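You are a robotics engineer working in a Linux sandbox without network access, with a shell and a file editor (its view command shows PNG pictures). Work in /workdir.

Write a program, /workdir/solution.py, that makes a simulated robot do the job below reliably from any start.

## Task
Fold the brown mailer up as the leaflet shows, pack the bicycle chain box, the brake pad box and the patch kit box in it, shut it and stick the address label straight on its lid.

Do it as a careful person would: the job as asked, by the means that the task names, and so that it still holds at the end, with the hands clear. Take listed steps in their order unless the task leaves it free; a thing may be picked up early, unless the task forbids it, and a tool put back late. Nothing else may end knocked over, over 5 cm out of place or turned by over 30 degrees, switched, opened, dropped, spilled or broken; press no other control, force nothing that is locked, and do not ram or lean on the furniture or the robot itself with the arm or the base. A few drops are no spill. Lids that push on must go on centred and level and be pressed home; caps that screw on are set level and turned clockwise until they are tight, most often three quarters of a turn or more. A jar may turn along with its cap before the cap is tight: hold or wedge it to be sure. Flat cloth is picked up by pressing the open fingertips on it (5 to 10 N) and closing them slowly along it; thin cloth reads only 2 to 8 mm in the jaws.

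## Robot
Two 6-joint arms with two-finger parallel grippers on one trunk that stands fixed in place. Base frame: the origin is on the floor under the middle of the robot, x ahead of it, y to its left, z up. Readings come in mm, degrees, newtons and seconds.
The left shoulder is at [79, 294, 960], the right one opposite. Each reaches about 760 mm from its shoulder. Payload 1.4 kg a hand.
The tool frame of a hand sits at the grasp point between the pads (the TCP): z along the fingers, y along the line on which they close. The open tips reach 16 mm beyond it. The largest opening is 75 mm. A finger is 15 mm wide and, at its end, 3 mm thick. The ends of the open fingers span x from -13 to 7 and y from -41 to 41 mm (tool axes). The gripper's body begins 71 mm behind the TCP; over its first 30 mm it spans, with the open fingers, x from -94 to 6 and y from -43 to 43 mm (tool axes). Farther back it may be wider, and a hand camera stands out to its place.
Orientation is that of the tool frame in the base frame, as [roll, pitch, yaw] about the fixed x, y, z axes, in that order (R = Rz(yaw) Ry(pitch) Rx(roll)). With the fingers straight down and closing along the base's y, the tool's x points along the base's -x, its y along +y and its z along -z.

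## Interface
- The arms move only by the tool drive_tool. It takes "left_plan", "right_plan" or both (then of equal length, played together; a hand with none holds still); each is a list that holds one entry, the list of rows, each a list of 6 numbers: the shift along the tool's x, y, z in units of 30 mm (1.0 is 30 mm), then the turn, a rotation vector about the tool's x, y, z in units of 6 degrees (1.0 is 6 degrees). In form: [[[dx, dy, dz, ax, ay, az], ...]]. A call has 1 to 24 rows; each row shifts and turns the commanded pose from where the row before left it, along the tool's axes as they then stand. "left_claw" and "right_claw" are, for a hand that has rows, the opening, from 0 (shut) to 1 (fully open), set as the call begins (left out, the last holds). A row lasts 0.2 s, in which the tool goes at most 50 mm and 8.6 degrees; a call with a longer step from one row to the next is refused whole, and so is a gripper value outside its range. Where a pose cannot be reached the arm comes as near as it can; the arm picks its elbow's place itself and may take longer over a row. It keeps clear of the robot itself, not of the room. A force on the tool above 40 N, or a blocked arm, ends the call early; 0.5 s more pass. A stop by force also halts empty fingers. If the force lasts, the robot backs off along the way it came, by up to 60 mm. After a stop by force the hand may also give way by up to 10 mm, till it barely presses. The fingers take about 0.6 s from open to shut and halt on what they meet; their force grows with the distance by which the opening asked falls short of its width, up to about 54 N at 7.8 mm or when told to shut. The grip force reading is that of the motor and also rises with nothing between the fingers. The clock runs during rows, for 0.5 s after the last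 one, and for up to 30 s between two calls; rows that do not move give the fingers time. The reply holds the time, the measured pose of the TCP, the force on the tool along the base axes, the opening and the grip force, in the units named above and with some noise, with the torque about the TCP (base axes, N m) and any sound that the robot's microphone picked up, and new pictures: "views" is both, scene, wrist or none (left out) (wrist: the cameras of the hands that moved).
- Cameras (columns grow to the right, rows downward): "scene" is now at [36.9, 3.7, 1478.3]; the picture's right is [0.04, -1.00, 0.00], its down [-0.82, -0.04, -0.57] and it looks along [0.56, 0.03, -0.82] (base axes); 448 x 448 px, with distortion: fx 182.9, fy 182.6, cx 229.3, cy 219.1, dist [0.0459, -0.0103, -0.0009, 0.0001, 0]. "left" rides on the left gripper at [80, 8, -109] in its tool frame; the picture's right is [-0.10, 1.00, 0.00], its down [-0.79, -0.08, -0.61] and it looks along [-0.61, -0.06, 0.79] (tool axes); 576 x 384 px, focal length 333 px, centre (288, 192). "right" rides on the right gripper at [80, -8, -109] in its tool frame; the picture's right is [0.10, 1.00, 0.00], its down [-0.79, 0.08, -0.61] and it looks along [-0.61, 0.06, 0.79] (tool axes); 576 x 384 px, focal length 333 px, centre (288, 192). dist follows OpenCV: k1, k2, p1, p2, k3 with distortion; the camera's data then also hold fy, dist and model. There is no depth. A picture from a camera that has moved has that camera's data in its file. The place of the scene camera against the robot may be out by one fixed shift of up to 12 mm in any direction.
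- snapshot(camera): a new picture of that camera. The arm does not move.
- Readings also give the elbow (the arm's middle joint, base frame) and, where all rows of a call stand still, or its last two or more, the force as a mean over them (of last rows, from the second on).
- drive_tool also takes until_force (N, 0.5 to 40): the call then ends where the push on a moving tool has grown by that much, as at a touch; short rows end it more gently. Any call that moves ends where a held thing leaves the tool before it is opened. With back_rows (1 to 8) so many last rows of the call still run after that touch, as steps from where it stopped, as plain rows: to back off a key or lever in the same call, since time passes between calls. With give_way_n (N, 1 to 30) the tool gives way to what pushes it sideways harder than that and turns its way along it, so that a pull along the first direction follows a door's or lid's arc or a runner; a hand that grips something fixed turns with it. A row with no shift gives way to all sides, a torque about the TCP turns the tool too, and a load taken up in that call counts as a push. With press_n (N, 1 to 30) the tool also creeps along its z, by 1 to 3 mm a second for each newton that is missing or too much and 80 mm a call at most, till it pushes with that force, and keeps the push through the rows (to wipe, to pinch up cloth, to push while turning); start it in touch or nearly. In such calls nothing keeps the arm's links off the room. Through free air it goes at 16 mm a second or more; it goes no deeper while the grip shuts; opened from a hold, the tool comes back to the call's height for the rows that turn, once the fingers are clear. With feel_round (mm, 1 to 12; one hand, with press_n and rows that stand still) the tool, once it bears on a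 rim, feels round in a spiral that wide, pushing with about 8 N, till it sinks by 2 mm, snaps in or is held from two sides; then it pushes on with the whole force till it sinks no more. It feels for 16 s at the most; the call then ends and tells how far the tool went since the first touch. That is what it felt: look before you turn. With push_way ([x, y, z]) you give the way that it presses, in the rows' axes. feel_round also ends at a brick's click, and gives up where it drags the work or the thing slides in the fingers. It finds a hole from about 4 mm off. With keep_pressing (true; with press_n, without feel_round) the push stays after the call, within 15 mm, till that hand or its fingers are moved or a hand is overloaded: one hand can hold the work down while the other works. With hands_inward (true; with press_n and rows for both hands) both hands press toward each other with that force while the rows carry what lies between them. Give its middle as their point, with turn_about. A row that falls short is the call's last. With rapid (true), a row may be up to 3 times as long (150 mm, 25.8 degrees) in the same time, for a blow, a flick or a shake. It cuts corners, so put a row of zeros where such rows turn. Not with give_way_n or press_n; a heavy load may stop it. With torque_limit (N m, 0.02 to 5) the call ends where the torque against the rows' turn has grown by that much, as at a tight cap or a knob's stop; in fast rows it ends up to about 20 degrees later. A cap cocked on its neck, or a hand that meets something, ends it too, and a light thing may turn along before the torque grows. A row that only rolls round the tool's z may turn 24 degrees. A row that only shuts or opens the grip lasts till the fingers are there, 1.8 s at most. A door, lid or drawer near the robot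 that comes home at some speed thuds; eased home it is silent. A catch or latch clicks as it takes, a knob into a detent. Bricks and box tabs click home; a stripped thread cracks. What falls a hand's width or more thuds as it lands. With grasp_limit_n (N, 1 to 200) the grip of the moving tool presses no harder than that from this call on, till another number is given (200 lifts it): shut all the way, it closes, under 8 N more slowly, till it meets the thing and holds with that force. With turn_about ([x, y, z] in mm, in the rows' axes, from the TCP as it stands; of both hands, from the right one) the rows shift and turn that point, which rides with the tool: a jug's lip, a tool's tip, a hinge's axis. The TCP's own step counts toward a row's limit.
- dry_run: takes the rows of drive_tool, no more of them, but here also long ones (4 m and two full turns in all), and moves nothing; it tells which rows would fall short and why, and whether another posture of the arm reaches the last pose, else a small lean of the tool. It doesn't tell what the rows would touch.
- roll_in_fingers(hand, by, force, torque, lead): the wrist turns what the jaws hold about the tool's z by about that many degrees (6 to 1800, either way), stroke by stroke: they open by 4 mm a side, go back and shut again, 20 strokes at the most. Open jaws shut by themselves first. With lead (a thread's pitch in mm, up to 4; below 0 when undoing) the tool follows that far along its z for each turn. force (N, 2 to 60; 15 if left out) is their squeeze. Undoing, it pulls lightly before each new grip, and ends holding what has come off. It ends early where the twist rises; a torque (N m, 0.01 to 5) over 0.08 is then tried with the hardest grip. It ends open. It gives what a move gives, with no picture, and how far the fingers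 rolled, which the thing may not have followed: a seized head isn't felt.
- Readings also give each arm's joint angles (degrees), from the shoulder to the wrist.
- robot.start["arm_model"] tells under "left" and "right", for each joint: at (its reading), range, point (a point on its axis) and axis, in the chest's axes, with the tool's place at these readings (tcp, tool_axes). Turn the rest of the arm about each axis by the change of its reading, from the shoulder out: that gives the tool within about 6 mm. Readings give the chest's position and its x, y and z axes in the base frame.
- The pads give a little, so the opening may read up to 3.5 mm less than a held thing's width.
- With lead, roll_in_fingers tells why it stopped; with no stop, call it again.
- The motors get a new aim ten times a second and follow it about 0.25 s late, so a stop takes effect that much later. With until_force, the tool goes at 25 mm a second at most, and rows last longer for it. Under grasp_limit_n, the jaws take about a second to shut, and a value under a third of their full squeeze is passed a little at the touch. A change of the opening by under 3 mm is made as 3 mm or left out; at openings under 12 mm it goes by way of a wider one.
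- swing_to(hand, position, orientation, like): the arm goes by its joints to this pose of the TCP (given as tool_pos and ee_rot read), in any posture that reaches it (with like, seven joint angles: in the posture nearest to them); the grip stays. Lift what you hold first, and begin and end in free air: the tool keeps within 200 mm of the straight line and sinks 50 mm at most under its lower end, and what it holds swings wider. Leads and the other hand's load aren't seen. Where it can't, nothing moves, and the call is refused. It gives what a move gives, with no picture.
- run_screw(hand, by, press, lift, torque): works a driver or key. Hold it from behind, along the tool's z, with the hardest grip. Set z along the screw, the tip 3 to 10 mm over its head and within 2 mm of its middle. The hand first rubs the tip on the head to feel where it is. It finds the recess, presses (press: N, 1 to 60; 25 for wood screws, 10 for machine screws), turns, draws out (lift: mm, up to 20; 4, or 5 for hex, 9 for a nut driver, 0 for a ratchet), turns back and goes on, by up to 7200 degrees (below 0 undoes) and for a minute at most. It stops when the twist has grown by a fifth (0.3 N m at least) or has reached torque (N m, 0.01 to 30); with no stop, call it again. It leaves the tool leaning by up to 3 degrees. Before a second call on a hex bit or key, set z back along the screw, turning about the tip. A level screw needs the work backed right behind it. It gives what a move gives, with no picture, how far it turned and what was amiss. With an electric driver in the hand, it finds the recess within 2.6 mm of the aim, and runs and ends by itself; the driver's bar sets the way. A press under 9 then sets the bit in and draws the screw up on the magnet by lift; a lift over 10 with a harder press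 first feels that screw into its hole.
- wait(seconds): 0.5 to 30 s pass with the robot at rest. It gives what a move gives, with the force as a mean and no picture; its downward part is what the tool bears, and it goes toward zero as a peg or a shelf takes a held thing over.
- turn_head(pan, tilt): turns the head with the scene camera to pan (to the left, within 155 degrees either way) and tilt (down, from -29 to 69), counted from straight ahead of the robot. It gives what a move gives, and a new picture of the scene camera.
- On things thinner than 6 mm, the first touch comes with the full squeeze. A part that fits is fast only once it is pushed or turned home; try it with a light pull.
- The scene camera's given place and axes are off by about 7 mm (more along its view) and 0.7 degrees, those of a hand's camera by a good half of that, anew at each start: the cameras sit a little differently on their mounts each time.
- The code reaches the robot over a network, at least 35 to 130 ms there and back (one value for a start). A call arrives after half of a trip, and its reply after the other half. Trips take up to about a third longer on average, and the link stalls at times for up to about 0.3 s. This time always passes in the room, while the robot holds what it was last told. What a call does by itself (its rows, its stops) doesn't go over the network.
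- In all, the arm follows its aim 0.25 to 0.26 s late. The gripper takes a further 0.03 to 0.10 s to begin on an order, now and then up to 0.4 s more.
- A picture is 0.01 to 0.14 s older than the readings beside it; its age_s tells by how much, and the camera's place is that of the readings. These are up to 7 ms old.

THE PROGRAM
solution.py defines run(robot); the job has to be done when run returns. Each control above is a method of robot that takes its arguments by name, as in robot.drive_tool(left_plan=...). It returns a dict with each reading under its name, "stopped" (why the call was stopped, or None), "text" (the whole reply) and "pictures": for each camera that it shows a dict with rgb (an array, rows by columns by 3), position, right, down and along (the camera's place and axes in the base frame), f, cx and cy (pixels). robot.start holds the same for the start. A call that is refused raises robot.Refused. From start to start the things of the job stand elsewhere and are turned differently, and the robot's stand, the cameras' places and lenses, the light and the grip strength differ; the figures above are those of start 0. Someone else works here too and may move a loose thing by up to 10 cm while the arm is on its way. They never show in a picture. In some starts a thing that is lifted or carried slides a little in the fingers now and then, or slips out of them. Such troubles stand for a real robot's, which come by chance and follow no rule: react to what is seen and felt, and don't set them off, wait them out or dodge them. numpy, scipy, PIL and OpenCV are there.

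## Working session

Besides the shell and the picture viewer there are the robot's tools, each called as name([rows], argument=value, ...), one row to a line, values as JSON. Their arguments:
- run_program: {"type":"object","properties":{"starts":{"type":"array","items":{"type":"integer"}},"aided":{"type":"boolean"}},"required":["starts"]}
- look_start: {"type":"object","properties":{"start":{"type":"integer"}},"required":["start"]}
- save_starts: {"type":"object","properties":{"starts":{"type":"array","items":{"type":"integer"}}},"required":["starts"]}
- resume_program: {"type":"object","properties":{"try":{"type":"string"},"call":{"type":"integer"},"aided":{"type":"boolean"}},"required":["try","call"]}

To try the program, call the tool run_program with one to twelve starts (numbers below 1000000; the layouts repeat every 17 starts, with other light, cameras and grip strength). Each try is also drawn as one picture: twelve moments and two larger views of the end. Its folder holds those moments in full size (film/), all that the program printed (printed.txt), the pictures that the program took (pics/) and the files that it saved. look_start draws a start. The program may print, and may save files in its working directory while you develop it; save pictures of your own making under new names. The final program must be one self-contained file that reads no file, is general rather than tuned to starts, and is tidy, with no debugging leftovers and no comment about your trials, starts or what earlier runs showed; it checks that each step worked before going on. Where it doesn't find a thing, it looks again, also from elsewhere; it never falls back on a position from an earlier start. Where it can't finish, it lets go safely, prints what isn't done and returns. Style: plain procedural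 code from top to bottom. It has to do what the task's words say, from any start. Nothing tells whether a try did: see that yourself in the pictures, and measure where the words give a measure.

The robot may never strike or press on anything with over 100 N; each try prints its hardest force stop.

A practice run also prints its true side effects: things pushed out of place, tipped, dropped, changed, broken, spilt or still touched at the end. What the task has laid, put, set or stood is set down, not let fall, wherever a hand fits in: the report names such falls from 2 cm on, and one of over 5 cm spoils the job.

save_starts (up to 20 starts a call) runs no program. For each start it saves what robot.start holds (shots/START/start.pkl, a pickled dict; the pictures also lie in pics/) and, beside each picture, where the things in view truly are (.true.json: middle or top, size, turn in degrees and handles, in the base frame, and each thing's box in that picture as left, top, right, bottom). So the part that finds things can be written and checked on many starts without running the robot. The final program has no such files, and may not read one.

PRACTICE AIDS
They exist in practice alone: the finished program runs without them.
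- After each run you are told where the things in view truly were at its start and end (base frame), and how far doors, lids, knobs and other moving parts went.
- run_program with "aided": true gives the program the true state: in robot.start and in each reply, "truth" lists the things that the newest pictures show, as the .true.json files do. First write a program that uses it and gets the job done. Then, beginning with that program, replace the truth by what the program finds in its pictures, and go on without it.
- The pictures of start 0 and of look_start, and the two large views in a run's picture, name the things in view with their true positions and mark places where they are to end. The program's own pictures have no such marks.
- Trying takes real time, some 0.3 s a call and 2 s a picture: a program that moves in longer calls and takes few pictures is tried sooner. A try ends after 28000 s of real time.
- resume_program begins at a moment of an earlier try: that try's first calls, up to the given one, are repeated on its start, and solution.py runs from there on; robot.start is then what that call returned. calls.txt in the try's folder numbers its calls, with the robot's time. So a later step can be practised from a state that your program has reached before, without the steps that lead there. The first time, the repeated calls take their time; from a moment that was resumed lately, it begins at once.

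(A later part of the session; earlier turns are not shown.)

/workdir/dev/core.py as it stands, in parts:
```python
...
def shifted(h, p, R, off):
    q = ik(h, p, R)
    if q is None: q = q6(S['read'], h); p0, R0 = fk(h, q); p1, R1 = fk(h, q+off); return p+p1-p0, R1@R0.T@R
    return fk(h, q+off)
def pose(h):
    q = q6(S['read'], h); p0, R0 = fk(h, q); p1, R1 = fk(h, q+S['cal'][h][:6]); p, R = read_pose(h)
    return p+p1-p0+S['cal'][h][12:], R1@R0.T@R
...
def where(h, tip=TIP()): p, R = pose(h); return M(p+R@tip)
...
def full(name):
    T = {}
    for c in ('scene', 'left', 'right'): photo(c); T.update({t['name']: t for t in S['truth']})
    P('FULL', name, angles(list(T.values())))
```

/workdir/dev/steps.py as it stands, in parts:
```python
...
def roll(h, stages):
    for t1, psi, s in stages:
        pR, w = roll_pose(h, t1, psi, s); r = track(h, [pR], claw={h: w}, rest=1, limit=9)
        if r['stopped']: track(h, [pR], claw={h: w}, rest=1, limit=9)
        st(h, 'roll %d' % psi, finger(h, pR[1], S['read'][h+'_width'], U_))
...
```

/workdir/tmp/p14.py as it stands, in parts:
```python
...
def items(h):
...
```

View /workdir/tmp/a.png

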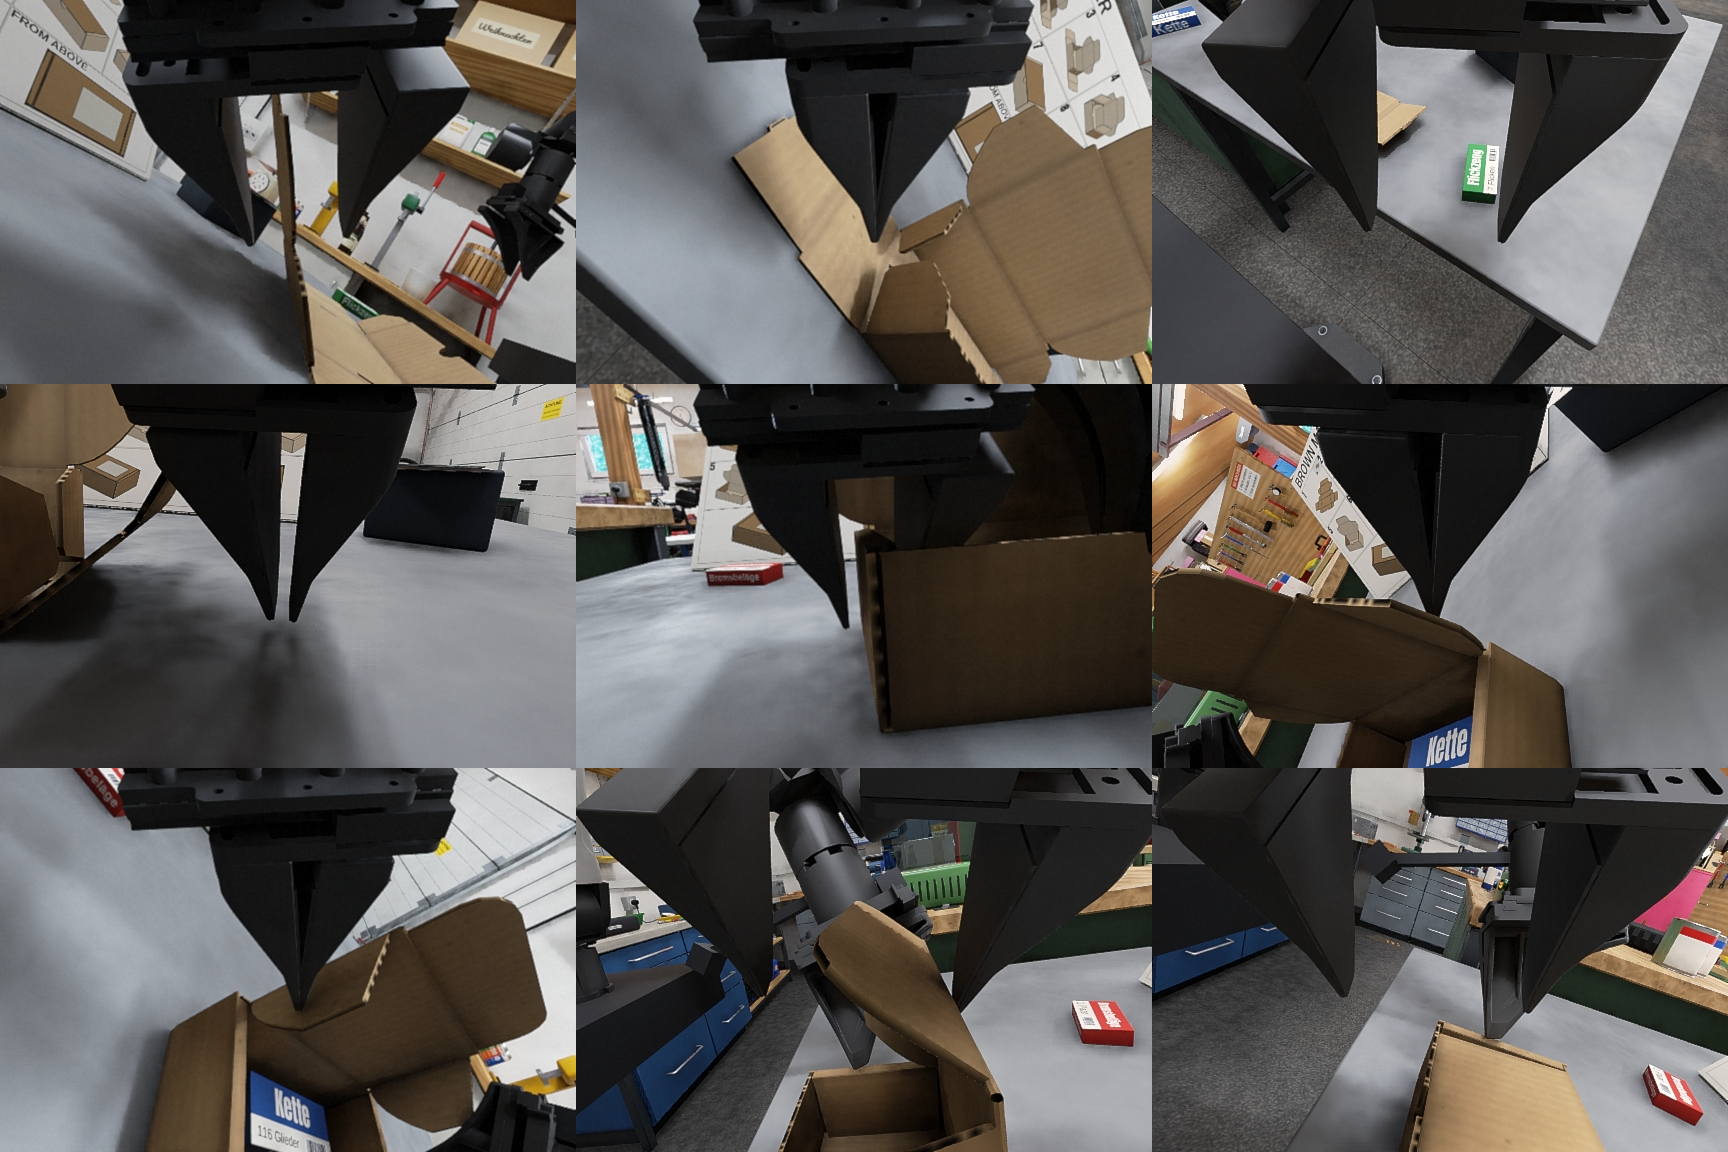

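```bash
cd /workdir; cat > final/a_geometry.py <<'E'
"""Folds the brown mailer, packs the three boxes in it, shuts it and sticks the address label on its lid.

Lengths are in mm, angles in degrees and forces in N. A pose is a pair (position, rotation matrix) in the base frame.
The mailer's frame has its origin on the table under the middle of its floor, x to the right, y to the lid and z up.
Points given for one hand use that frame mirrored, so that x always runs out toward that hand's side.
"""
import math
import cv2
import numpy as np
from scipy.ndimage import map_coordinates
from scipy.optimize import least_squares
from scipy.spatial.transform import Rotation
#: Geometry
X, Y, Z = np.eye(3)
DOWN = np.diag([-1., 1, -1])
TABLE = 750.
CARD = 3.
HANDS = ('left', 'right')
SIDE = {'left': 1, 'right': -1}
OTHER = {'left': 'right', 'right': 'left'}
def cos(a): return math.cos(math.radians(a))
def sin(a): return math.sin(math.radians(a))
def atan(y, x): return math.degrees(math.atan2(y, x))
def norm(v): return float(np.linalg.norm(v))
def unit(v): return np.asarray(v, float)/(norm(v)+1e-12)
def wrap(a, period=360): return (a+period/2) % period-period/2
def cross(a, b): return np.array([a[1]*b[2]-a[2]*b[1], a[2]*b[0]-a[0]*b[2], a[0]*b[1]-a[1]*b[0]])
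def rot_x(a): return np.array([[1, 0, 0], [0, cos(a), -sin(a)], [0, sin(a), cos(a)]])
def rot_y(a): return np.array([[cos(a), 0, sin(a)], [0, 1, 0], [-sin(a), 0, cos(a)]])
def rot_z(a): return np.array([[cos(a), -sin(a), 0], [sin(a), cos(a), 0], [0, 0, 1]])
def turn(v):
    """The rotation matrix of a rotation vector in degrees."""
    return cv2.Rodrigues(np.radians(np.asarray(v, float)))[0]
def turn_of(R): return Rotation.from_matrix(R).as_rotvec(degrees=True)
def between(a, b, share): return a[0]+(b[0]-a[0])*share, a[1]@turn(turn_of(a[1].T@b[1])*share)
def moved(pose, shift): return pose[0]+shift, pose[1]
def backed(pose, distance):
    """The pose drawn back along its fingers."""
    return pose[0]-distance*pose[1][:, 2], pose[1]
#: The arms
JOINT_POINTS = np.array([[60, 300, 919], [80, 300, 960], [80, 300, 1224], [20, 300, 1469], [20, 300, 1543], [20, 300, 1543.]])
JOINT_LOW = np.array([-148, -88, 2, -88, 2, -118.])
JOINT_HIGH = np.array([173, 118, 175, 88, 178, 118.])
JOINT_STIFFNESS = np.array([80, 80, 80, 10.5, 10.5, 10.5])
JOINT_STICTION = np.array([.2, .3, .2, .3, .3, .3])
TIP = np.array([0, 0, 16.])
def chain(hand, q):
    """The tool's pose, and a point on and the direction of each joint axis, for the joint angles q."""
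    s = SIDE[hand]; R = np.eye(3); shift = np.zeros(3); points = []; axes = []
    for point, axis, angle in zip(JOINT_POINTS*[1, s, 1], (-s*Z, Y, Y, Y, -s*X, Y), q):
        points.append(R@point+shift); axes.append(R@axis); step = turn(axes[-1]*angle)
        R = step@R; shift = step@(shift-points[-1])+points[-1]
    return (R@[64, 133.7*s, 1543]+shift, R@rot_x(90*s)), np.array(points), np.array(axes)
def forward(hand, q): return chain(hand, q)[0]
def inverse(hand, pose):
    """The joint angles that reach a pose with the elbow up, or None."""
    p, R = pose; s = SIDE[hand]; wrist = p-166.3*R[:, 2]-44*R[:, 0]-[60, 300*s, 960]
    heading = atan(wrist[1], wrist[0]); fingers = rot_z(-heading)@R[:, 2]
    side = math.degrees(math.acos(np.clip(-s*fingers[1], -1, 1))); pitch = (atan(fingers[0], fingers[2])+72) % 360-72
    out = norm(wrist[:2])-20-74*sin(pitch); up = wrist[2]-74*cos(pitch); upper = 264; fore = math.hypot(60, 245)
    bend = (out**2+up**2-upper**2-fore**2)/(2*upper*fore)
    if abs(bend) > 1: return None
    bend = math.degrees(math.acos(bend)); shoulder = atan(out, up)-atan(fore*sin(bend), upper+fore*cos(bend)); elbow = bend+atan(60, 245)
    rest = (rot_z(heading)@rot_y(pitch)@rot_x(s*(90-side))).T@R
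    return np.array([-s*heading, shoulder, elbow, pitch-shoulder-elbow, side, -s*atan(rest[1, 0], rest[0, 0])])
def reach(hand, pose):
    """How many degrees a pose leaves to the nearest joint limit or to the straight arm; negative if out of reach."""
    q = inverse(hand, pose)
    return -99. if q is None else min(*(q-JOINT_LOW), *(JOINT_HIGH-q), (q[2]-14)/2)
def finger_points():
    points = []
    for z in (16, 8, 0, -10, -20, -31, -42, -62):
        heel = np.interp(-z, [-16, 0, 20, 33, 42], [-6, -19, -47, -70, -95]); thick = np.interp(-z, [-16, 42, 62], [3, 22, 25])
        points += [(x, y, z) for x in np.linspace(heel, 7, max(2, int((7-heel)/14))) for y in (0, thick)]
    return np.array(points)
FINGER = finger_points()
PALM = np.array([(x, y, z) for x in np.linspace(-95, 8, 6) for y in np.linspace(-43, 43, 5) for z in (-62, -90)])
def arm_parts(hand, pose, width):
    """The arm as a list of convex parts from the fingers to the shoulder, each as points and a radius round them."""
    p, R = pose; along = np.linspace(0, 1, 8)[:, None]
    parts = [(FINGER*[1, s, 1]+[0, s*width/2, 0], 0) for s in (-1, 1)]
    parts += [(PALM, 0), ([-44, 0, -100]-90*along*Z, 29), (np.array([[20, 0, -112], [53, 0, -112], [86, 8*SIDE[hand], -118]]), 17)]
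    parts = [(p+points@R.T, radius) for points, radius in parts]; q = inverse(hand, pose)
    if q is not None:
        _, joints, axes = chain(hand, q); motor = axes[4]*np.sign(axes[4]@cross(joints[4]-joints[3], axes[3]))
        parts.append((joints[4]+motor*(45+33*along[::7]), 36))
        parts += [(joints[i]+(joints[i+1]-joints[i])*along, radius) for i, radius in ((3, 38), (2, 38), (1, 45))]
    return parts
#: The mailer's panels: parent, a point on the crease, the crease's axis and the outline on the flat blank
def mirrored(outline): return [(-x, y) for x, y in outline[::-1]]
def symmetric(half): return half+mirrored(half)
def panel_table():
    panels = {'floor': (None, None, None, symmetric([(88.4, -49.2), (88.4, 49.2)])), 'front': ('floor', (0, -49.2), -X, symmetric([(0.1, -93.8), (5, -95.2), (8.7, -99), (10, -104), (85, -104), (85, -49.2)])), 'back': ('floor', (0, 49.2), X, symmetric([(85, 49.2), (85, 104)])), 'lid': ('back', (0, 104), X, symmetric([(80, 104), (77, 107), (77, 199)])), 'tuck': ('lid', (0, 199), X, symmetric([(72.8, 199), (72.8, 226), (70.3, 236), (63.3, 244.3), (50, 248.2)]))}
    for hand in HANDS:
        for name, parent, outline in (('front ear', 'front', [(85, -102), (104.4, -101.2), (130, -86), (130, -56.2), (127.5, -52.7), (85, -52.7)]), ('back ear', 'back', [(85, 52.7), (127.5, 52.7), (130, 56.2), (130, 86), (104.4, 101.2), (85, 102)]), ('wing', 'lid', [(77, 107), (80.3, 107), (90.9, 110.1), (102.2, 117.5), (113.8, 132.1), (123.3, 147.6), (123.3, 176.5), (77, 192)]), ('outer', 'floor', [(88.4, -50.7), (143.6, -50.7), (143.6, 50.7), (88.4, 50.7)]), ('top', hand+' outer', [(143.6, -46.7), (150.3, -46.5), (150.3, 46.5), (143.6, 46.7)]), ('inner', hand+' top', [(150.3, -46.5), (203.8, -44), (203.8, 44), (150.3, 46.5)])):
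            panels[hand+' '+name] = (parent, (-SIDE[hand]*outline[0][0], 0), SIDE[hand]*Y, mirrored(outline) if hand == 'left' else outline)
    return panels
PANELS = panel_table()
NAMES = list(PANELS)
OUTLINES = [np.array([(x, y, 0.) for x, y in panel[3]]) for panel in PANELS.values()]
def panel_poses(place, angles):
    """Rotations and shifts that take each panel from the flat blank to the room; place is (x, y, yaw)."""
    poses = {'floor': (rot_z(place[2]), np.array([place[0], place[1], TABLE+CARD/2]))}
    for name in NAMES[1:]:
        parent, point, axis, _ = PANELS[name]; R, t = poses[parent]; fold = turn(axis*angles[name]); crease = np.array([*point, 0.])
        poses[name] = (R@fold, R@(crease-fold@crease)+t)
    return np.array([R for R, t in poses.values()]), np.array([t for R, t in poses.values()])
E
cat > final/b_vision.py <<'E'
#: Pictures. A view is a picture with the camera's true pose ('R', 'eye') and the maps made from it
CAMERA_MOUNT = {hand: (np.array([80, 8*SIDE[hand], -110.]), Rotation.from_matrix([[-.0975*SIDE[hand], -.7869, -.6093], [.9952, -.0771*SIDE[hand], -.0596*SIDE[hand]], [0, -.6122, .7907]]).as_matrix()) for hand in HANDS}
def project(view, points):
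    """Pixel coordinates of points in the room."""
    local = (points-view['eye'])@view['R']; xy = local[..., :2]/np.maximum(local[..., 2:], 5.)
    if 'dist' in view:
        k1, k2, p1, p2, k3 = view['dist']; x = xy[..., 0]; y = xy[..., 1]; r2 = np.minimum(x*x+y*y, 4); gain = 1+r2*(k1+r2*(k2+r2*k3))
        xy = np.stack([x*gain+2*p1*x*y+p2*(r2+2*x*x), y*gain+p1*(r2+2*y*y)+2*p2*x*y], -1)
    return xy*[view['f'], view.get('fy', view['f'])]+[view['cx']-.5, view['cy']-.5]
def nudged(view, change):
    """The view with its camera turned about its own axes and shifted."""
    return dict(view, R=view['R']@turn(change[:3]), eye=view['eye']+change[3:])
def sample(image, pixels, order=1): return map_coordinates(image, [pixels[..., 1], pixels[..., 0]], order=order, cval=0)
def paint(image, pixels, value): cv2.fillPoly(image, [np.rint(np.clip(pixels, -4000, 4000)*16).astype(np.int32)], value, cv2.LINE_8, 4)
def hull(pixels): return cv2.convexHull(pixels.astype(np.float32))[:, 0]
def make_view(picture, R, eye, parts):
    """Adds the camera's pose, a mask of what the arms leave free, and maps of brownness and shade to a picture."""
    view = dict(picture, R=R, eye=eye); rgb = cv2.GaussianBlur(picture['rgb'].astype(np.float32), (0, 0), .6); total = rgb.sum(2)+30
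    free = np.ones(total.shape, np.float32); corners = np.array([(x, y, 0) for x in (-1, 1) for y in (-1, 1)])@R.T
    for points, radius in parts:
        ahead = points[(points-eye)@R[:, 2] > 20+radius]
        if len(ahead): paint(free, hull(project(view, (ahead[:, None]+corners*(radius+2.5)).reshape(-1, 3))), 0)
    brown = (rgb[..., 0]-rgb[..., 2]-2*np.maximum(rgb[..., 0]-2*rgb[..., 1]+rgb[..., 2]-.06*total, 0))/total
    grey = brown[(free > 0) & (total > 200) & (abs(brown) < .12)]; brown -= np.median(grey) if len(grey) else 0
    card = np.clip((brown-.1)/.05, -1, 1); free[(total < 150) & (card < 0) & (cv2.dilate(card, np.ones((7, 7))) < 1)] = 0
    view.update(colour=rgb, free=free, brown=brown, card=card*free, shade=np.log(total))
    return view
def edge_samples(spacing=7.):
    """Points along the panels' edges: the panel's number, the point, the edge's direction and its outward normal."""
    rows = []
    for number, outline in enumerate(OUTLINES):
        for a, b in zip(outline, np.roll(outline, -1, 0)):
            length = norm(b-a); along = unit(b-a)
            if length > 10: rows += [(number, *(a+s*along), *along, *cross(along, Z)) for s in np.linspace(3, length-3, max(2, int(length/spacing)))]
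    rows = np.array(rows)
    return rows[:, 0].astype(int), rows[:, 1:4], rows[:, 4:7], rows[:, 7:]
def flat_map():
    """The number of the panel at each mm of the flat blank."""
    numbers = np.full((520, 520), -1, np.int32)
    for number, outline in enumerate(OUTLINES): paint(numbers, outline[:, :2]+260, number)
    return numbers
EDGE_PANEL, EDGE_POINT, EDGE_ALONG, EDGE_OUT = edge_samples()
FLAT_MAP = flat_map()
def cast(poses, eye, targets):
    """The first panel (or -1) on the ray to each target, and the share of the way at which it lies."""
    R, t = poses; origin = np.einsum('pij,pi->pj', R, eye-t)[:, None]; rays = (targets-eye)@R
    share = -origin[..., 2]/(rays[..., 2]+1e-9); cell = np.clip(origin[..., :2]+share[..., None]*rays[..., :2]+260.5, 0, 519).astype(int)
    share = np.where((FLAT_MAP[cell[..., 1], cell[..., 0]] == np.arange(len(R))[:, None]) & (share > 0), share, np.inf)
    return np.where(np.isfinite(share.min(0)), share.argmin(0), -1), share.min(0)
def carried(poses, panels, points): return np.einsum('nij,nj->ni', poses[0][panels], points)+poses[1][panels]
def visible_edges(view, poses):
    """The edge samples that the camera sees: panel, flat point, pixel, normal in the picture, and whether the card ends there."""
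    R = poses[0][EDGE_PANEL]; points = carried(poses, EDGE_PANEL, EDGE_POINT); rays = points-view['eye']; far = np.linalg.norm(rays, axis=1)
    outward = np.einsum('nij,nj->ni', R, EDGE_OUT); across = np.cross(np.einsum('nij,nj->ni', R, EDGE_ALONG), rays); sideways = np.linalg.norm(across, axis=1)
    across *= (np.sign((across*outward).sum(1))/(sideways+1e-9))[:, None]
    seen = (cast(poses, view['eye'], points-outward)[1] > 1-6/far) & (sideways > .3*far) & (rays@view['R'][:, 2] > 40)
    beyond, share = cast(poses, view['eye'], points+across*(2+2*far/view['f'])[:, None]); ends = beyond < 0
    seen &= ends | (abs((poses[0][beyond, :, 2]*R[:, :, 2]).sum(1)) < .85) | (abs(share-1)*far > 15)
    flat = EDGE_POINT+np.outer(ends*np.sign((across*R[:, :, 2]).sum(1)), Z*CARD/2); points = carried(poses, EDGE_PANEL, flat)
    pixels = project(view, points); along = project(view, points+np.einsum('nij,nj->ni', R, EDGE_ALONG))-pixels; normals = along[:, ::-1]*[1, -1]
    normals *= (np.sign((normals*(project(view, points+across)-pixels)).sum(1))/(np.linalg.norm(normals, axis=1)+1e-9))[:, None]
    seen &= (sample(view['free'], pixels+3*normals, 0) > 0) & (sample(view['free'], pixels-3*normals, 0) > 0)
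    return EDGE_PANEL[seen], flat[seen], pixels[seen], normals[seen], ends[seen]
def edge_strength(view, pixels, normals, ends, span):
    """How strong an edge is at each offset along the normals: the card's end by colour, a fold by shade."""
    offsets = np.arange(-span-3, span+3.1, .5); line = pixels[:, None]+normals[:, None]*offsets[:, None]
    brown = np.clip(sample(view['brown'], line), -.02, .24); shade = sample(view['shade'], line); free = sample(view['free'], line, 0)
    steps = abs(shade[:, 3:]-shade[:, :-3]); folds = (steps[:, 2:-7]+steps[:, 4:-5]+steps[:, 5:-4]+steps[:, 7:-2])/4
    strength = np.where(ends[:, None], (brown[:, 3:-9]-brown[:, 9:-3])/.2, folds/.14)
    return offsets[6:-6], strength*free[:, 2:-10]*free[:, 10:-2]
def silhouette(view, poses):
    image = np.zeros(view['card'].shape, np.uint8)
    for R, t, outline in zip(*poses, OUTLINES): paint(image, project(view, outline@R.T+t), 1)
    return image
def likeness(views, place, angles, folds=True):
    """How well the mailer in this state explains the views, in square centimetres of card."""
    poses = panel_poses(place, angles); total = 0.
    for view in views:
        total += cv2.sumElems(view['card']*silhouette(view, poses))[0]*(norm(poses[1][0]-view['eye'])/view['f']/10)**2
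        if folds and 'dist' not in view:
            _, _, pixels, normals, ends = visible_edges(view, poses); strength = edge_strength(view, pixels, normals, ends, 1.5)[1].max(1, initial=0)
            total += .6*(np.minimum(strength, 1)-.45).sum()
    return total
def fit_mailer(views, place, angles, place_doubt, angle_doubt, camera_doubt, spans=(9, 6, 4, 3)):
    """Refines the place, the fold angles and the cameras' poses on the edges in the views.

    Returns place, angles, the cameras' changes, the covariance of all these, and the share of the outline that was found."""
    first = np.r_[place, [angles[name] for name in NAMES[1:]], np.zeros(6*len(views))]; x = first.copy()
    doubt = np.r_[place_doubt, [angle_doubt[name] for name in NAMES[1:]], np.ravel(camera_doubt)]+1e-4
    def unpack(x): return x[:3], dict(zip(NAMES[1:], x[3:19])), x[19:].reshape(-1, 6)
    def misses(x):
        place, angles, changes = unpack(x); poses = panel_poses(place, angles)
        return np.concatenate([((project(nudged(view, change), carried(poses, panels, flat))-targets)*normals).sum(1) for view, change, (panels, flat, targets, normals) in zip(views, changes, matches)])
    for span in spans:
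        place, angles, changes = unpack(x); matches = []; weights = []; outline = []
        for view, change in zip(views, changes):
            panels, flat, pixels, normals, ends = visible_edges(nudged(view, change), panel_poses(place, angles))
            offsets, strength = edge_strength(view, pixels, normals, ends, span if 'dist' not in view else max(2, span//2))
            best = (strength*(1-.4*(offsets/span)**2)).argmax(1); peak = strength[np.arange(len(best)), best]
            near = np.maximum(strength-.6*peak[:, None], 0)*(abs(offsets-offsets[best, None]) <= 1.5); offset = near@offsets/(near.sum(1)+1e-9)
            found = (peak > .45) & (ends | ('dist' not in view))
            matches.append((panels[found], flat[found], (pixels+normals*offset[:, None])[found], normals[found]))
            weights.append(np.where(ends, 1, .3)[found]); outline.append((found & (abs(offset) < 2))[ends])
        miss = misses(x); slopes = np.stack([(misses(x+.01*e)-miss)/.01 if d > 1e-3 else 0*miss for e, d in zip(np.eye(len(x)), doubt)], 1); step = 0*x
        for _ in range(6):
            weight = np.concatenate(weights)/(1+((miss+slopes@step)/(span/4))**2)/2
            covariance = np.linalg.inv(slopes.T@(slopes*weight[:, None])+np.diag(doubt**-2))
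            step = -covariance@(slopes.T@(weight*miss)+(x-first)/doubt**2)
        x = x+step
    outline = np.concatenate(outline)
    return (*unpack(x), covariance, outline.sum()/(len(outline)+10))
E
cat > dev/vt.py <<'E'
import pickle,sys,time
for f in ('a_geometry','b_vision'): exec(open(f'/workdir/final/{f}.py').read())
np.set_printoptions(precision=1,suppress=True,linewidth=170)
KEY={'front':'fw','back':'bw','lid':'l','tuck':'tf'}
for h in HANDS: KEY.update({h+' '+n:h[0]+k for n,k in (('front ear','fe'),('back ear','be'),('wing','lw'),('outer','ow'),('top','wt'),('inner','iw'))})
def q6(r,h): return np.delete(np.array(r[h+'_joint angles'],float),2)
def rpose(r,h): return np.array(r[h+'_tool_pos'],float),Rotation.from_euler('xyz',r[h+'_ee_rot'],degrees=True).as_matrix()
def tpose(v,h):
    q=q6(v['read'],h); p0,R0=forward(h,q); p1,R1=forward(h,q+v['cal'][h][:6]); p,R=rpose(v['read'],h); return p+p1-p0+v['cal'][h][12:],R1@R0.T@R
def mk(v):
    h=v['cam']; parts=[x for k in HANDS for x in arm_parts(k,tpose(v,k),v['read'][k+'_width'])]; pic=v['pic']
    if h=='scene': return make_view(pic,np.array([pic['right'],pic['down'],pic['along']]).T,np.array(pic['position']),parts)
    p,R=tpose(v,h); c=v['cal'][h]; return make_view(pic,R@CAMERA_MOUNT[h][1]@turn(c[9:12]),p+R@(CAMERA_MOUNT[h][0]+c[6:9]),parts)
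def draw(view,place,ang):
    im=view['rgb'][...,::-1].copy(); im[view['free']==0]=im[view['free']==0]//2+np.uint8([90,0,0])
    _,_,px,n,ends=visible_edges(view,panel_poses(place,ang))
    for p,e in zip(px,ends): cv2.circle(im,tuple(np.rint(p*16).astype(int)),14,(0,255,0) if e else (0,0,255),-1,cv2.LINE_AA,4)
    return im[::-1,::-1] if 'dist' not in view else cv2.resize(im[130:322,80:368],None,fx=2,fy=2)
E
python3 - <<'E'
exec(open('/workdir/dev/vt.py').read())
V=pickle.load(open('/workdir/tmp/views.pkl','rb'))
sel=[v for v in V if v['cam']!='scene' and v['run'][:3] in('045','056','061','063','065','068')]
idx=np.linspace(0,len(sel)-1,9).astype(int)[[1,4,5,6,7,8]]; ims=[]
for i in idx:
    v=sel[i]; t0=time.time(); view=mk(v); ang={n:v['ang'].get(k,0) for n,k in KEY.items()}; place=v['true']+v['gauge']; t1=time.time()
    r=fit_mailer([view],place,ang,[0,0,0],{n:1 for n in KEY},[[1,1,1,5,5,5]]); t2=time.time(); likeness([view],place,ang)
    print(r[2],round(r[4],2),round(t1-t0,3),round(t2-t1,3),round(time.time()-t2,4)); ims.append(draw(nudged(view,r[2][0]),r[0],r[1]))
cv2.imwrite('/workdir/tmp/a.png',np.vstack([np.hstack(ims[i:i+3]) for i in (0,3)]))
E
```

```text
[[ 0.8 -0.1 -0.6 -0.1  0.1  1. ]] 0.72 0.018 0.054 0.0103
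[[ 0.6  1.2  0.2 -2.3 -3.   0.7]] 0.79 0.015 0.048 0.0036
[[-0.5 -0.2  0.9  0.3 -1.5  0.8]] 0.26 0.013 0.053 0.004
[[ 1.4  0.5 -0.7  2.5  3.2  3.5]] 0.78 0.013 0.055 0.0042
[[ 0.4 -0.1 -0.2  1.3 -3.   3.4]] 0.71 0.012 0.05 0.0035
[[ 0.   0.8  0.3  3.  -2.4 -0.4]] 0.77 0.012 0.049 0.0035
```

View /workdir/tmp/a.png

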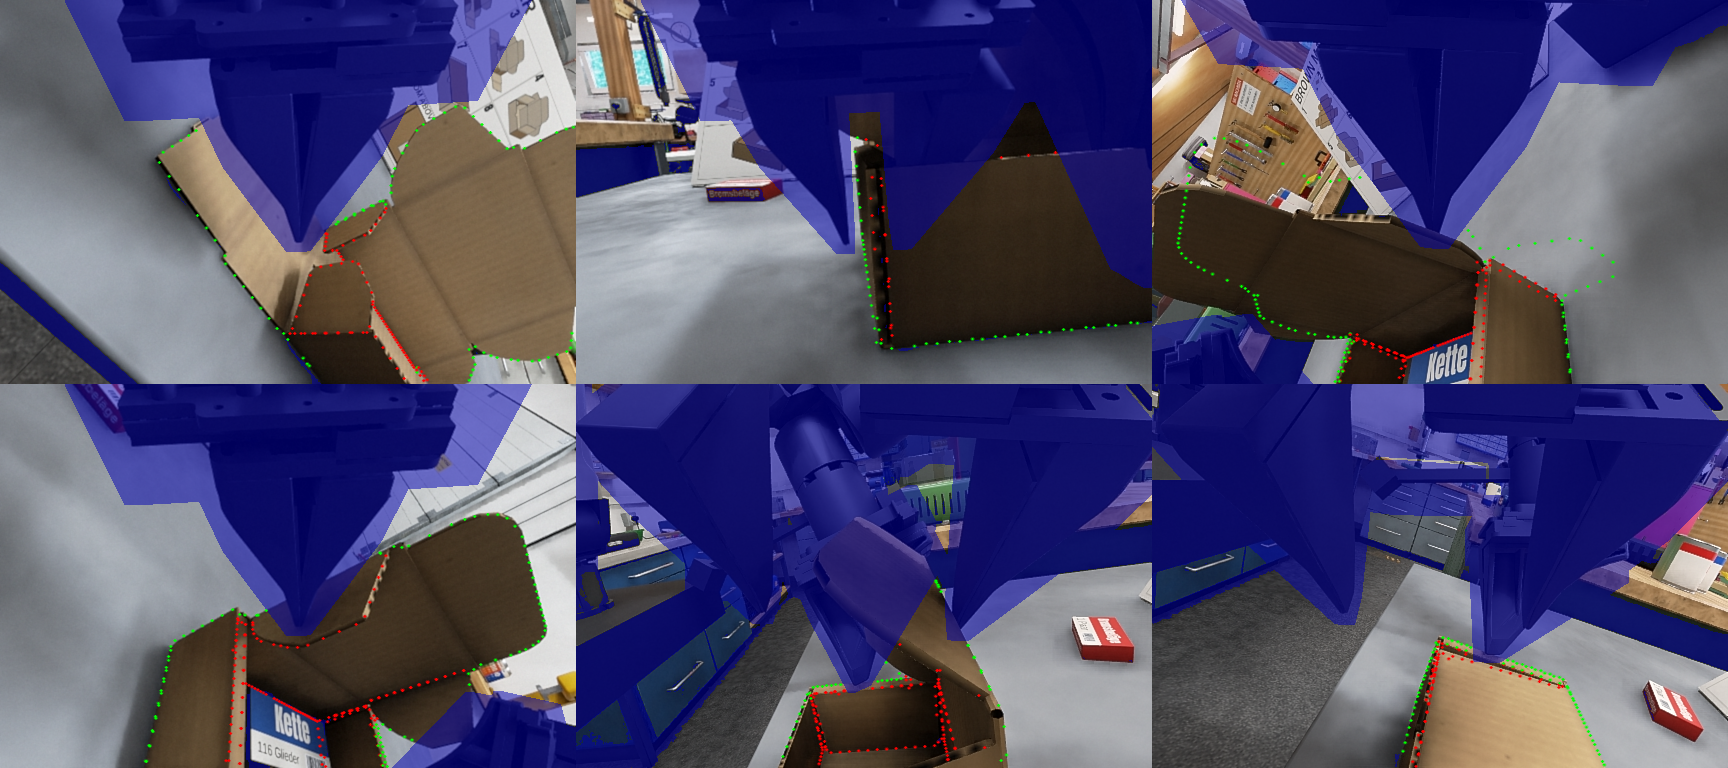

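```bash
cd /workdir; cat > tmp/err.py <<'E'
exec(open('/workdir/dev/vt.py').read())
V=pickle.load(open('/workdir/tmp/views.pkl','rb')); out=[]
for v in V:
    if v['cam']=='scene' or v['tilt']>0 or v['gauge'] is None or v['z']>751.6: continue
    view=mk(v); ang={n:v['ang'].get(k,0) for n,k in KEY.items()}; place=v['true']+v['gauge']
    try: r=fit_mailer([view],place,ang,[0,0,0],{n:.6 if k in v['fresh'] else 15 for n,k in KEY.items()},[[2,2,2,10,10,10]],(14,9,6,4,3))
    except Exception as e: continue
    h=v['cam']; p,R=tpose(v,h); w=nudged(view,r[2][0]); tip=p+R@TIP; loc=view['R'].T@(tip-view['eye']); e=w['eye']+w['R']@loc-tip
    J=np.c_[-view['R']@np.array([[0,-loc[2],loc[1]],[loc[2],0,-loc[0]],[-loc[1],loc[0],0]])*np.pi/180,np.eye(3)]; sd=np.sqrt(np.diag(J@r[3][19:,19:]@J.T))
    out.append(dict(run=v['run'],call=v['call'],h=h,e=e,sd=sd,share=r[4],rot=view['R']@r[2][0][:3],q=q6(v['read'],h),F=np.array(v['read'][h+'_wrist_force']),read=v['read'],cal=v['cal'][h],R=w['R'],eye=w['eye'],cov=r[3][19:,19:],place=place,tip=tip,tipv=tip+e))
pickle.dump(out,open('/workdir/tmp/err.pkl','wb'))
E
python3 tmp/err.py; python3 - <<'E'
import pickle,numpy as np
np.set_printoptions(precision=1,suppress=True,linewidth=170)
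O=pickle.load(open('/workdir/tmp/err.pkl','rb')); G=[o for o in O if o['share']>.65 and o['sd'].max()<1.2]; print(len(O),len(G))
for h in('left','right'):
    g=[o for o in G if o['h']==h and '12' in o['run'][-2:]]; E=np.array([o['e'] for o in g]); print(h,len(g),E.mean(0),E.std(0),np.array([o['rot'] for o in g]).std(0))
    for o in g[::max(1,len(g)//16)]: print(' ',o['run'][:3],o['call'],o['q'].round().astype(int),'e',o['e'],'rot',o['rot'],'F',o['F'].round().astype(int))
E
```

```text
474 61
left 43 [-1.1  0.8  0.2] [2.1 1.5 1.4] [0.8 0.7 1. ]
  044 259 [ -4  42 112  13  55  33] e [-2.3 -0.1  0.4] rot [-0.1  0.1  0.8] F [2 0 0]
  047 301 [ 19  33 100  46  78 -68] e [1.5 2.3 0.8] rot [-0.5 -0.3  0.7] F [ 1  2 18]
  054 295 [ 19  33 100  46  78 -69] e [2.7 3.2 1. ] rot [-0.6 -0.2  0.2] F [ 1  3 18]
  057 359 [  8  15 136   3  87  13] e [-3.   1.1  0.6] rot [-0.  -1.1  0.6] F [-1  4  0]
  057 370 [ 24  18 126  15 114  17] e [-2.5  2.9  1. ] rot [ 0.7 -0.   1.3] F [2 5 0]
  057 379 [  4  17 138 -10  67  24] e [-2.2  0.5 -0.1] rot [ 0.1 -0.3  1. ] F [1 2 2]
  058 430 [ 28  10 140  -2 108  26] e [ 2.7  0.6 -4.7] rot [-3.3 -0.3 -3.6] F [ 2  2 -2]
  059 358 [  5  16 136   0  87  10] e [-3.4  2.4  0.6] rot [ 0.1 -0.9  1.1] F [-2  8  1]
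  059 371 [  9  16 131   3  73  24] e [-3.9  0.8  0.8] rot [-0.1 -0.5  0.3] F [ 0  0 -1]
  059 377 [ 10  18 131   0  74  25] e [-4.2 -0.4  1.5] rot [-0.2 -0.   0. ] F [-1  1  1]
  059 393 [ 26  24 133 -11 106  23] e [-2.1  0.4  0.3] rot [-0.  -0.3  0.5] F [ 0 -1  0]
  060 406 [ -1  26 144 -40  46  46] e [-1.4 -0.2  0.4] rot [-0.2  0.2  1.2] F [ 0  1 -1]
  060 441 [ 27  30 104  42  94 -60] e [1.2 0.1 1.7] rot [-0.4 -0.8  0.7] F [-1  0 21]
  061 441 [ 27  10 141  -4 107  24] e [-1.8 -1.3 -1.1] rot [0.7 0.  1.1] F [ 1  1 -1]
  062 493 [ 35  25 103  38  88 -52] e [-0.8  3.7  0. ] rot [-0.6 -0.4  0.4] F [-1  1 -1]
  063 519 [ 34  13 126   9 110  30] e [-3.4  1.  -0.3] rot [ 0.3 -0.3  0.3] F [-1  0 -1]
  065 501 [ 25  18 134   1 103  23] e [ 1.9 -2.1  1.2] rot [ 0.1 -0.6  1.1] F [ 1  1 14]
  065 576 [-6 46 86 50 34 -2] e [1.3 1.6 0.2] rot [-0.1  0.4 -0.4] F [2 0 0]
  065 582 [-5 44 90 48 34 -1] e [1.4 2.3 0.7] rot [ 0.1  0.8 -0.7] F [2 2 0]
  065 587 [ -3  38 102  33  36  18] e [1.  1.6 0.5] rot [-0.3  1.1 -0.3] F [ 5  3 -2]
  065 591 [  0  30 117  10  42  40] e [-1.   1.2  1.3] rot [-0.   0.9  0.5] F [ 2  3 -2]
  065 603 [-10  41  87  61  35  -8] e [0.4 0.7 0.9] rot [-0.3  0.5 -0.7] F [-5 -2  0]
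right 18 [ 1.9 -0.4  0.2] [2.  2.2 1.1] [0.3 0.4 0.6]
  032 133 [ 60  42 111 -22 113 -46] e [3.  1.8 0.5] rot [ 0.2 -0.6  0.9] F [-6  0 10]
  035 148 [ 62  47 101 -17 113 -46] e [ 2.3  1.1 -0.9] rot [ 0.1 -0.3  1.1] F [-5 -1  6]
  041 148 [ 62  50  96 -14 113 -46] e [0.8 3.2 0.1] rot [ 0.1 -0.3  0.6] F [-10  -1  10]
  043 136 [ 60  47 103 -22 106 -53] e [ 4.1 -1.2  0.2] rot [ 0.1 -0.8  0.2] F [-3  0  9]
  045 136 [ 62  48 100 -16 112 -47] e [1.  2.  0.3] rot [-0.1 -0.1  0.9] F [-9 -1  9]
  049 265 [ 43  26 120 -12  98  50] e [ 1.5 -2.5 -1. ] rot [-0.3 -0.6 -0.2] F [ 0 -1  0]
  051 264 [ 32  29 141 -57  76  63] e [ 1.  -1.9  0.6] rot [-0.4  0.1 -0.8] F [ 1 -1  0]
  051 267 [ 32  32 142 -60  76  62] e [ 1.9 -1.6  0.7] rot [-0.4  0.  -1. ] F [ 0 -2  2]
  054 269 [ 28  28 144 -51  77  58] e [-0.1 -3.8  1.6] rot [-0.4 -0.2 -0.8] F [-2 -9  3]
  054 274 [ 32  29 141 -58  75  63] e [0.3 0.4 2.3] rot [-0.1 -0.3  0.1] F [-2 -1  4]
  063 539 [ 54  45  76  41 126  62] e [-1.1  1.2  0. ] rot [ 0.2 -0.1  0.3] F [-3 -4  0]
  063 545 [ 55  43  76  45 126  64] e [-0.2 -0.2 -1. ] rot [-0.1 -0.2  0.1] F [ 0  0 -1]
  067 690 [ 30  35 114  18  77  35] e [3.5 2.  1.3] rot [ 0.6 -0.8 -0.4] F [1 0 8]
  068 678 [ 39  42  66  54  50 -39] e [ 4.2 -4.9  1.9] rot [-0.2  0.8 -0.1] F [6 1 2]
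  068 715 [ 51  27 116  -2  76 -39] e [-0.4 -2.4 -0.8] rot [-0.7  0.3  0.1] F [1 2 0]
  068 718 [ 52  28 117  -6  77 -39] e [ 1.  -2.7 -1.4] rot [-0.5 -0.1  0.1] F [0 0 1]
  078 788 [ 70  50 102 -13 150 -44] e [ 5.6  0.8 -0.3] rot [-0.6  0.4 -0.1] F [0 2 2]
  078 790 [ 71  49 103 -12 151 -42] e [ 5.5  1.  -1.2] rot [-0.5  0.3  0.4] F [ 1  1 -1]
```

```bash
cd /workdir; cat > tmp/err2.py <<'E'
exec(open('/workdir/dev/vt.py').read())
O=pickle.load(open('/workdir/tmp/err.pkl','rb')); G=[o for o in O if o['share']>.6 and o['run'].endswith('12') and o['sd'].max()<3]
def feats(o):
    h=o['h']; (p,R),J,A=chain(h,o['q']); tq=lambda pt,F,n=6: np.r_[np.einsum('ij,ij->i',A,np.cross((pt-J)/1000,F))[:n],np.zeros(6-n)]
    g=tq(p+R@[-35,0,-100],-9.*Z)+tq(J[4],-4.*Z,4)+tq((J[2]+J[3])/2,-8.*Z,3)+tq((J[1]+J[2])/2,-12.*Z,2)
    l=tq(p,o['F'])+A@np.array(o['read'][h+'_ft_torque'])
    return g,l
for o in G: o['g'],o['l']=feats(o); o['W']=np.linalg.inv(np.linalg.cholesky(o['cov']+np.diag([.15**2]*3+[.5**2]*3)))
keys=sorted({tuple(o['place'].round(1)) for o in G}); print(len(G),len(keys))
def pred(o,c,k):
    h=o['h']; g,l=o['g'],o['l']; dq=c[:6]+k[0]*g+k[1]*l+k[2]*np.tanh((g+l)/.15)
    p0,R0=forward(h,o['q']); p1,R1=forward(h,o['q']+dq); p,R=rpose(o['read'],h); p=p+p1-p0+c[12:]; R=R1@R0.T@R
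    return R@CAMERA_MOUNT[h][1]@turn(c[9:12]),p+R@(CAMERA_MOUNT[h][0]+c[6:9]),p+R@TIP
def res(x,mask,rep=False):
    cal={'left':x[:15],'right':x[15:30]}; k=x[30:48].reshape(3,6)*mask[:,None]; out=[x[:30]/np.tile([1,1,1,3,3,3,3,3,3,.4,.4,.4,5,5,4],2),x[30:48]/1.]; E=[]
    for o in G:
        R,eye,tip=pred(o,cal[o['h']],k); d=np.r_[turn_of(R.T@o['R']),o['eye']-eye]; out.append(o['W']@d)
        E.append(np.r_[o['eye']+o['R']@R.T@(tip-eye)-tip,R@d[:3]])
    return np.array(E) if rep else np.concatenate(out)
c0=np.r_[[o for o in G if o['h']=='left'][0]['cal'],[o for o in G if o['h']=='right'][0]['cal'],np.zeros(18)]; good=np.array([o['sd'].max()<1.5 for o in G]); print(c0[:30])
print('old',np.median(abs(res(c0,np.zeros(3),True)[good]),0)*1.48)
np.set_printoptions(precision=2)
for mask in ([0,0,0],[1,0,0],[1,1,0],[0,0,1],[1,1,1]):
    mask=np.array(mask,float); s=least_squares(res,c0,args=(mask,),loss='cauchy',f_scale=1.5,max_nfev=12)
    print(mask,round(s.cost),np.median(abs(res(s.x,mask,True)[good]),0)*1.48); print(s.x[30:].reshape(3,6)[mask>0])
print(s.x[:30]); print(np.std([o['g'] for o in G],0),np.std([o['l'] for o in G],0))
E
time python3 tmp/err2.py
```

```text
131 32
[ 0.5 -0.6  0.3 -4.   0.3 -3.3 -1.7  2.9 -5.1 -0.2  0.3 -0.2 -8.   0.6  1.2 -0.2  0.6 -0.1  0.9  1.1  0.6 -8.7 -0.8  9.3  0.3  0.1  0.2  8.  -0.6  0.4]
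old [2.9 1.9 1.2 0.4 0.6 0.7]
[0. 0. 0.] 547 [1.54 1.18 1.15 0.38 0.47 0.52]
[]
[1. 0. 0.] 533 [1.46 1.1  1.15 0.39 0.45 0.6 ]
[[ 0.    0.05  0.08  0.27  0.36 -4.49]]
[1. 1. 0.] 470 [1.4  1.09 1.2  0.36 0.5  0.46]
[[-0.    0.11 -0.02  0.42  0.48 -1.91]
 [ 0.15  0.05  0.05 -0.01  0.36 -0.26]]
[0. 0. 1.] 497 [1.54 1.13 1.16 0.38 0.45 0.49]
[[ 0.07  0.02  0.17  0.11  0.29 -0.2 ]]
[1. 1. 1.] 464 [1.51 0.98 1.2  0.37 0.47 0.49]
[[ 0.    0.1  -0.04  0.33 -0.04 -0.84]
 [ 0.15  0.05  0.05 -0.06  0.08  0.48]
 [-0.01 -0.    0.01  0.07  0.23 -0.22]]
[ 0.25 -1.78  1.16 -4.34 -0.02 -2.84  0.09  2.02 -6.94 -0.35  0.5   0.23 -5.44 -1.06  0.12 -0.53 -1.58  1.51  0.88  1.06  0.42 -8.69 -0.6  10.39  0.    0.39  0.32 12.05
  3.32 -2.12]
[0.   1.45 0.6  0.42 0.22 0.04] [0.86 1.88 1.29 0.57 0.3  0.11]
real	1m56.711s
user	2m1.759s
sys	0m0.044s
```

```bash
cd /workdir; python3 - <<'E'
exec(open('/workdir/dev/vt.py').read())
for s in range(17):
    st=pickle.load(open(f'shots/{s}/start.pkl','rb'))
    if s in(0,1,3,5,6,7,13,16): print(s,[(np.round(st[h+'_tool_pos']).astype(int).tolist(),np.round(q6(st,h)).astype(int).tolist()) for h in HANDS],st['head pan, tilt'],[float(np.abs(inverse(h,rpose(st,h))-q6(st,h)).max().round(1)) for h in HANDS])
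V=pickle.load(open('/workdir/tmp/views.pkl','rb'))
a=[v for v in V if v['run'][:3]=='073' and v['cam']=='right']; b=[v for v in V if v['run'][:3]=='063' and v['cam']=='left']; c=[v for v in V if v['run'][:3]=='078' and v['cam']=='right']
st=pickle.load(open('shots/1/start.pkl','rb')); st2=pickle.load(open('shots/15/start.pkl','rb'))
ims=[x[::-1,::-1,::-1] for x in (st['pictures']['right']['rgb'],a[0]['pic']['rgb'],c[1]['pic']['rgb'],st2['pictures']['left']['rgb'],st2['pictures']['right']['rgb'],c[-1]['pic']['rgb'])]
cv2.imwrite('/workdir/tmp/a.png',cv2.resize(np.vstack([np.hstack(ims[i:i+3]) for i in (0,3)]),None,fx=.8,fy=.8,interpolation=cv2.INTER_AREA))
E
grep -h -i "stop\|short" runs/0[3-7]*/out.txt | cut -c1-110 | sed -E 's/[0-9.]+//g' | sort | uniq -c | sort -rn | head
```

```text
0 [([348, 190, 964], [18, 17, 88, 75, 90, 19]), ([320, -91, 964], [34, 21, 83, 76, 90, 34])] [2.5, 55.6] [0.1, 0.1]
1 [([310, 123, 965], [31, 16, 90, 74, 90, 31]), ([312, -122, 989], [31, 16, 84, 80, 90, 31])] [-5.1, 61.7] [0.1, 0.1]
3 [([219, 510, 965], [-46, 4, 104, 72, 91, -45]), ([293, -411, 961], [-21, 6, 103, 71, 91, -21])] [10.4, 62.9] [0.1, 0.0]
5 [([313, 242, 1019], [11, 7, 88, 85, 90, 11]), ([322, -90, 965], [35, 22, 82, 76, 90, 34])] [4.5, 56.9] [0.0, 0.1]
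6 [([228, 504, 1027], [-44, 5, 89, 86, 91, -44]), ([289, -420, 962], [-23, 6, 103, 71, 91, -23])] [5.5, 57.0] [0.1, 0.1]
7 [([266, 63, 965], [44, 16, 90, 74, 90, 43]), ([342, -196, 964], [18, 16, 90, 74, 90, 17])] [-2.5, 61.8] [0.1, 0.1]
13 [([297, 260, 1026], [8, 3, 91, 86, 90, 8]), ([272, -8, 964], [49, 26, 76, 78, 90, 48])] [10.4, 58.7] [0.1, 0.1]
16 [([230, 501, 964], [-43, 4, 104, 71, 91, -43]), ([287, -423, 963], [-24, 6, 103, 72, 91, -24])] [12.1, 62.6] [0.1, 0.0]
      6 SHORT ['m would meet the other arm; short by  mm and  degrees)']
      3 STOP stopped in row  (right hand): the held thing left the tool; the comma
      2 SHORT ['nd ( is at the shoulder); short by  mm and  degrees)']
      2 SHORT ['hat pose from this posture; short by  mm and  degrees)']
      1 stops so far: 
      1 STOP stopped in row  (right hand): the held thing left the tool; the commanded pose is now the measured one
      1 STOP stopped in row  (right hand): the arm was blocked (hand on something 
      1 STOP stopped in row  (left hand): the held thing left the tool; the comman
      1 SHORT ["ould meet the robot's body; short by  mm and  degrees)"]
```

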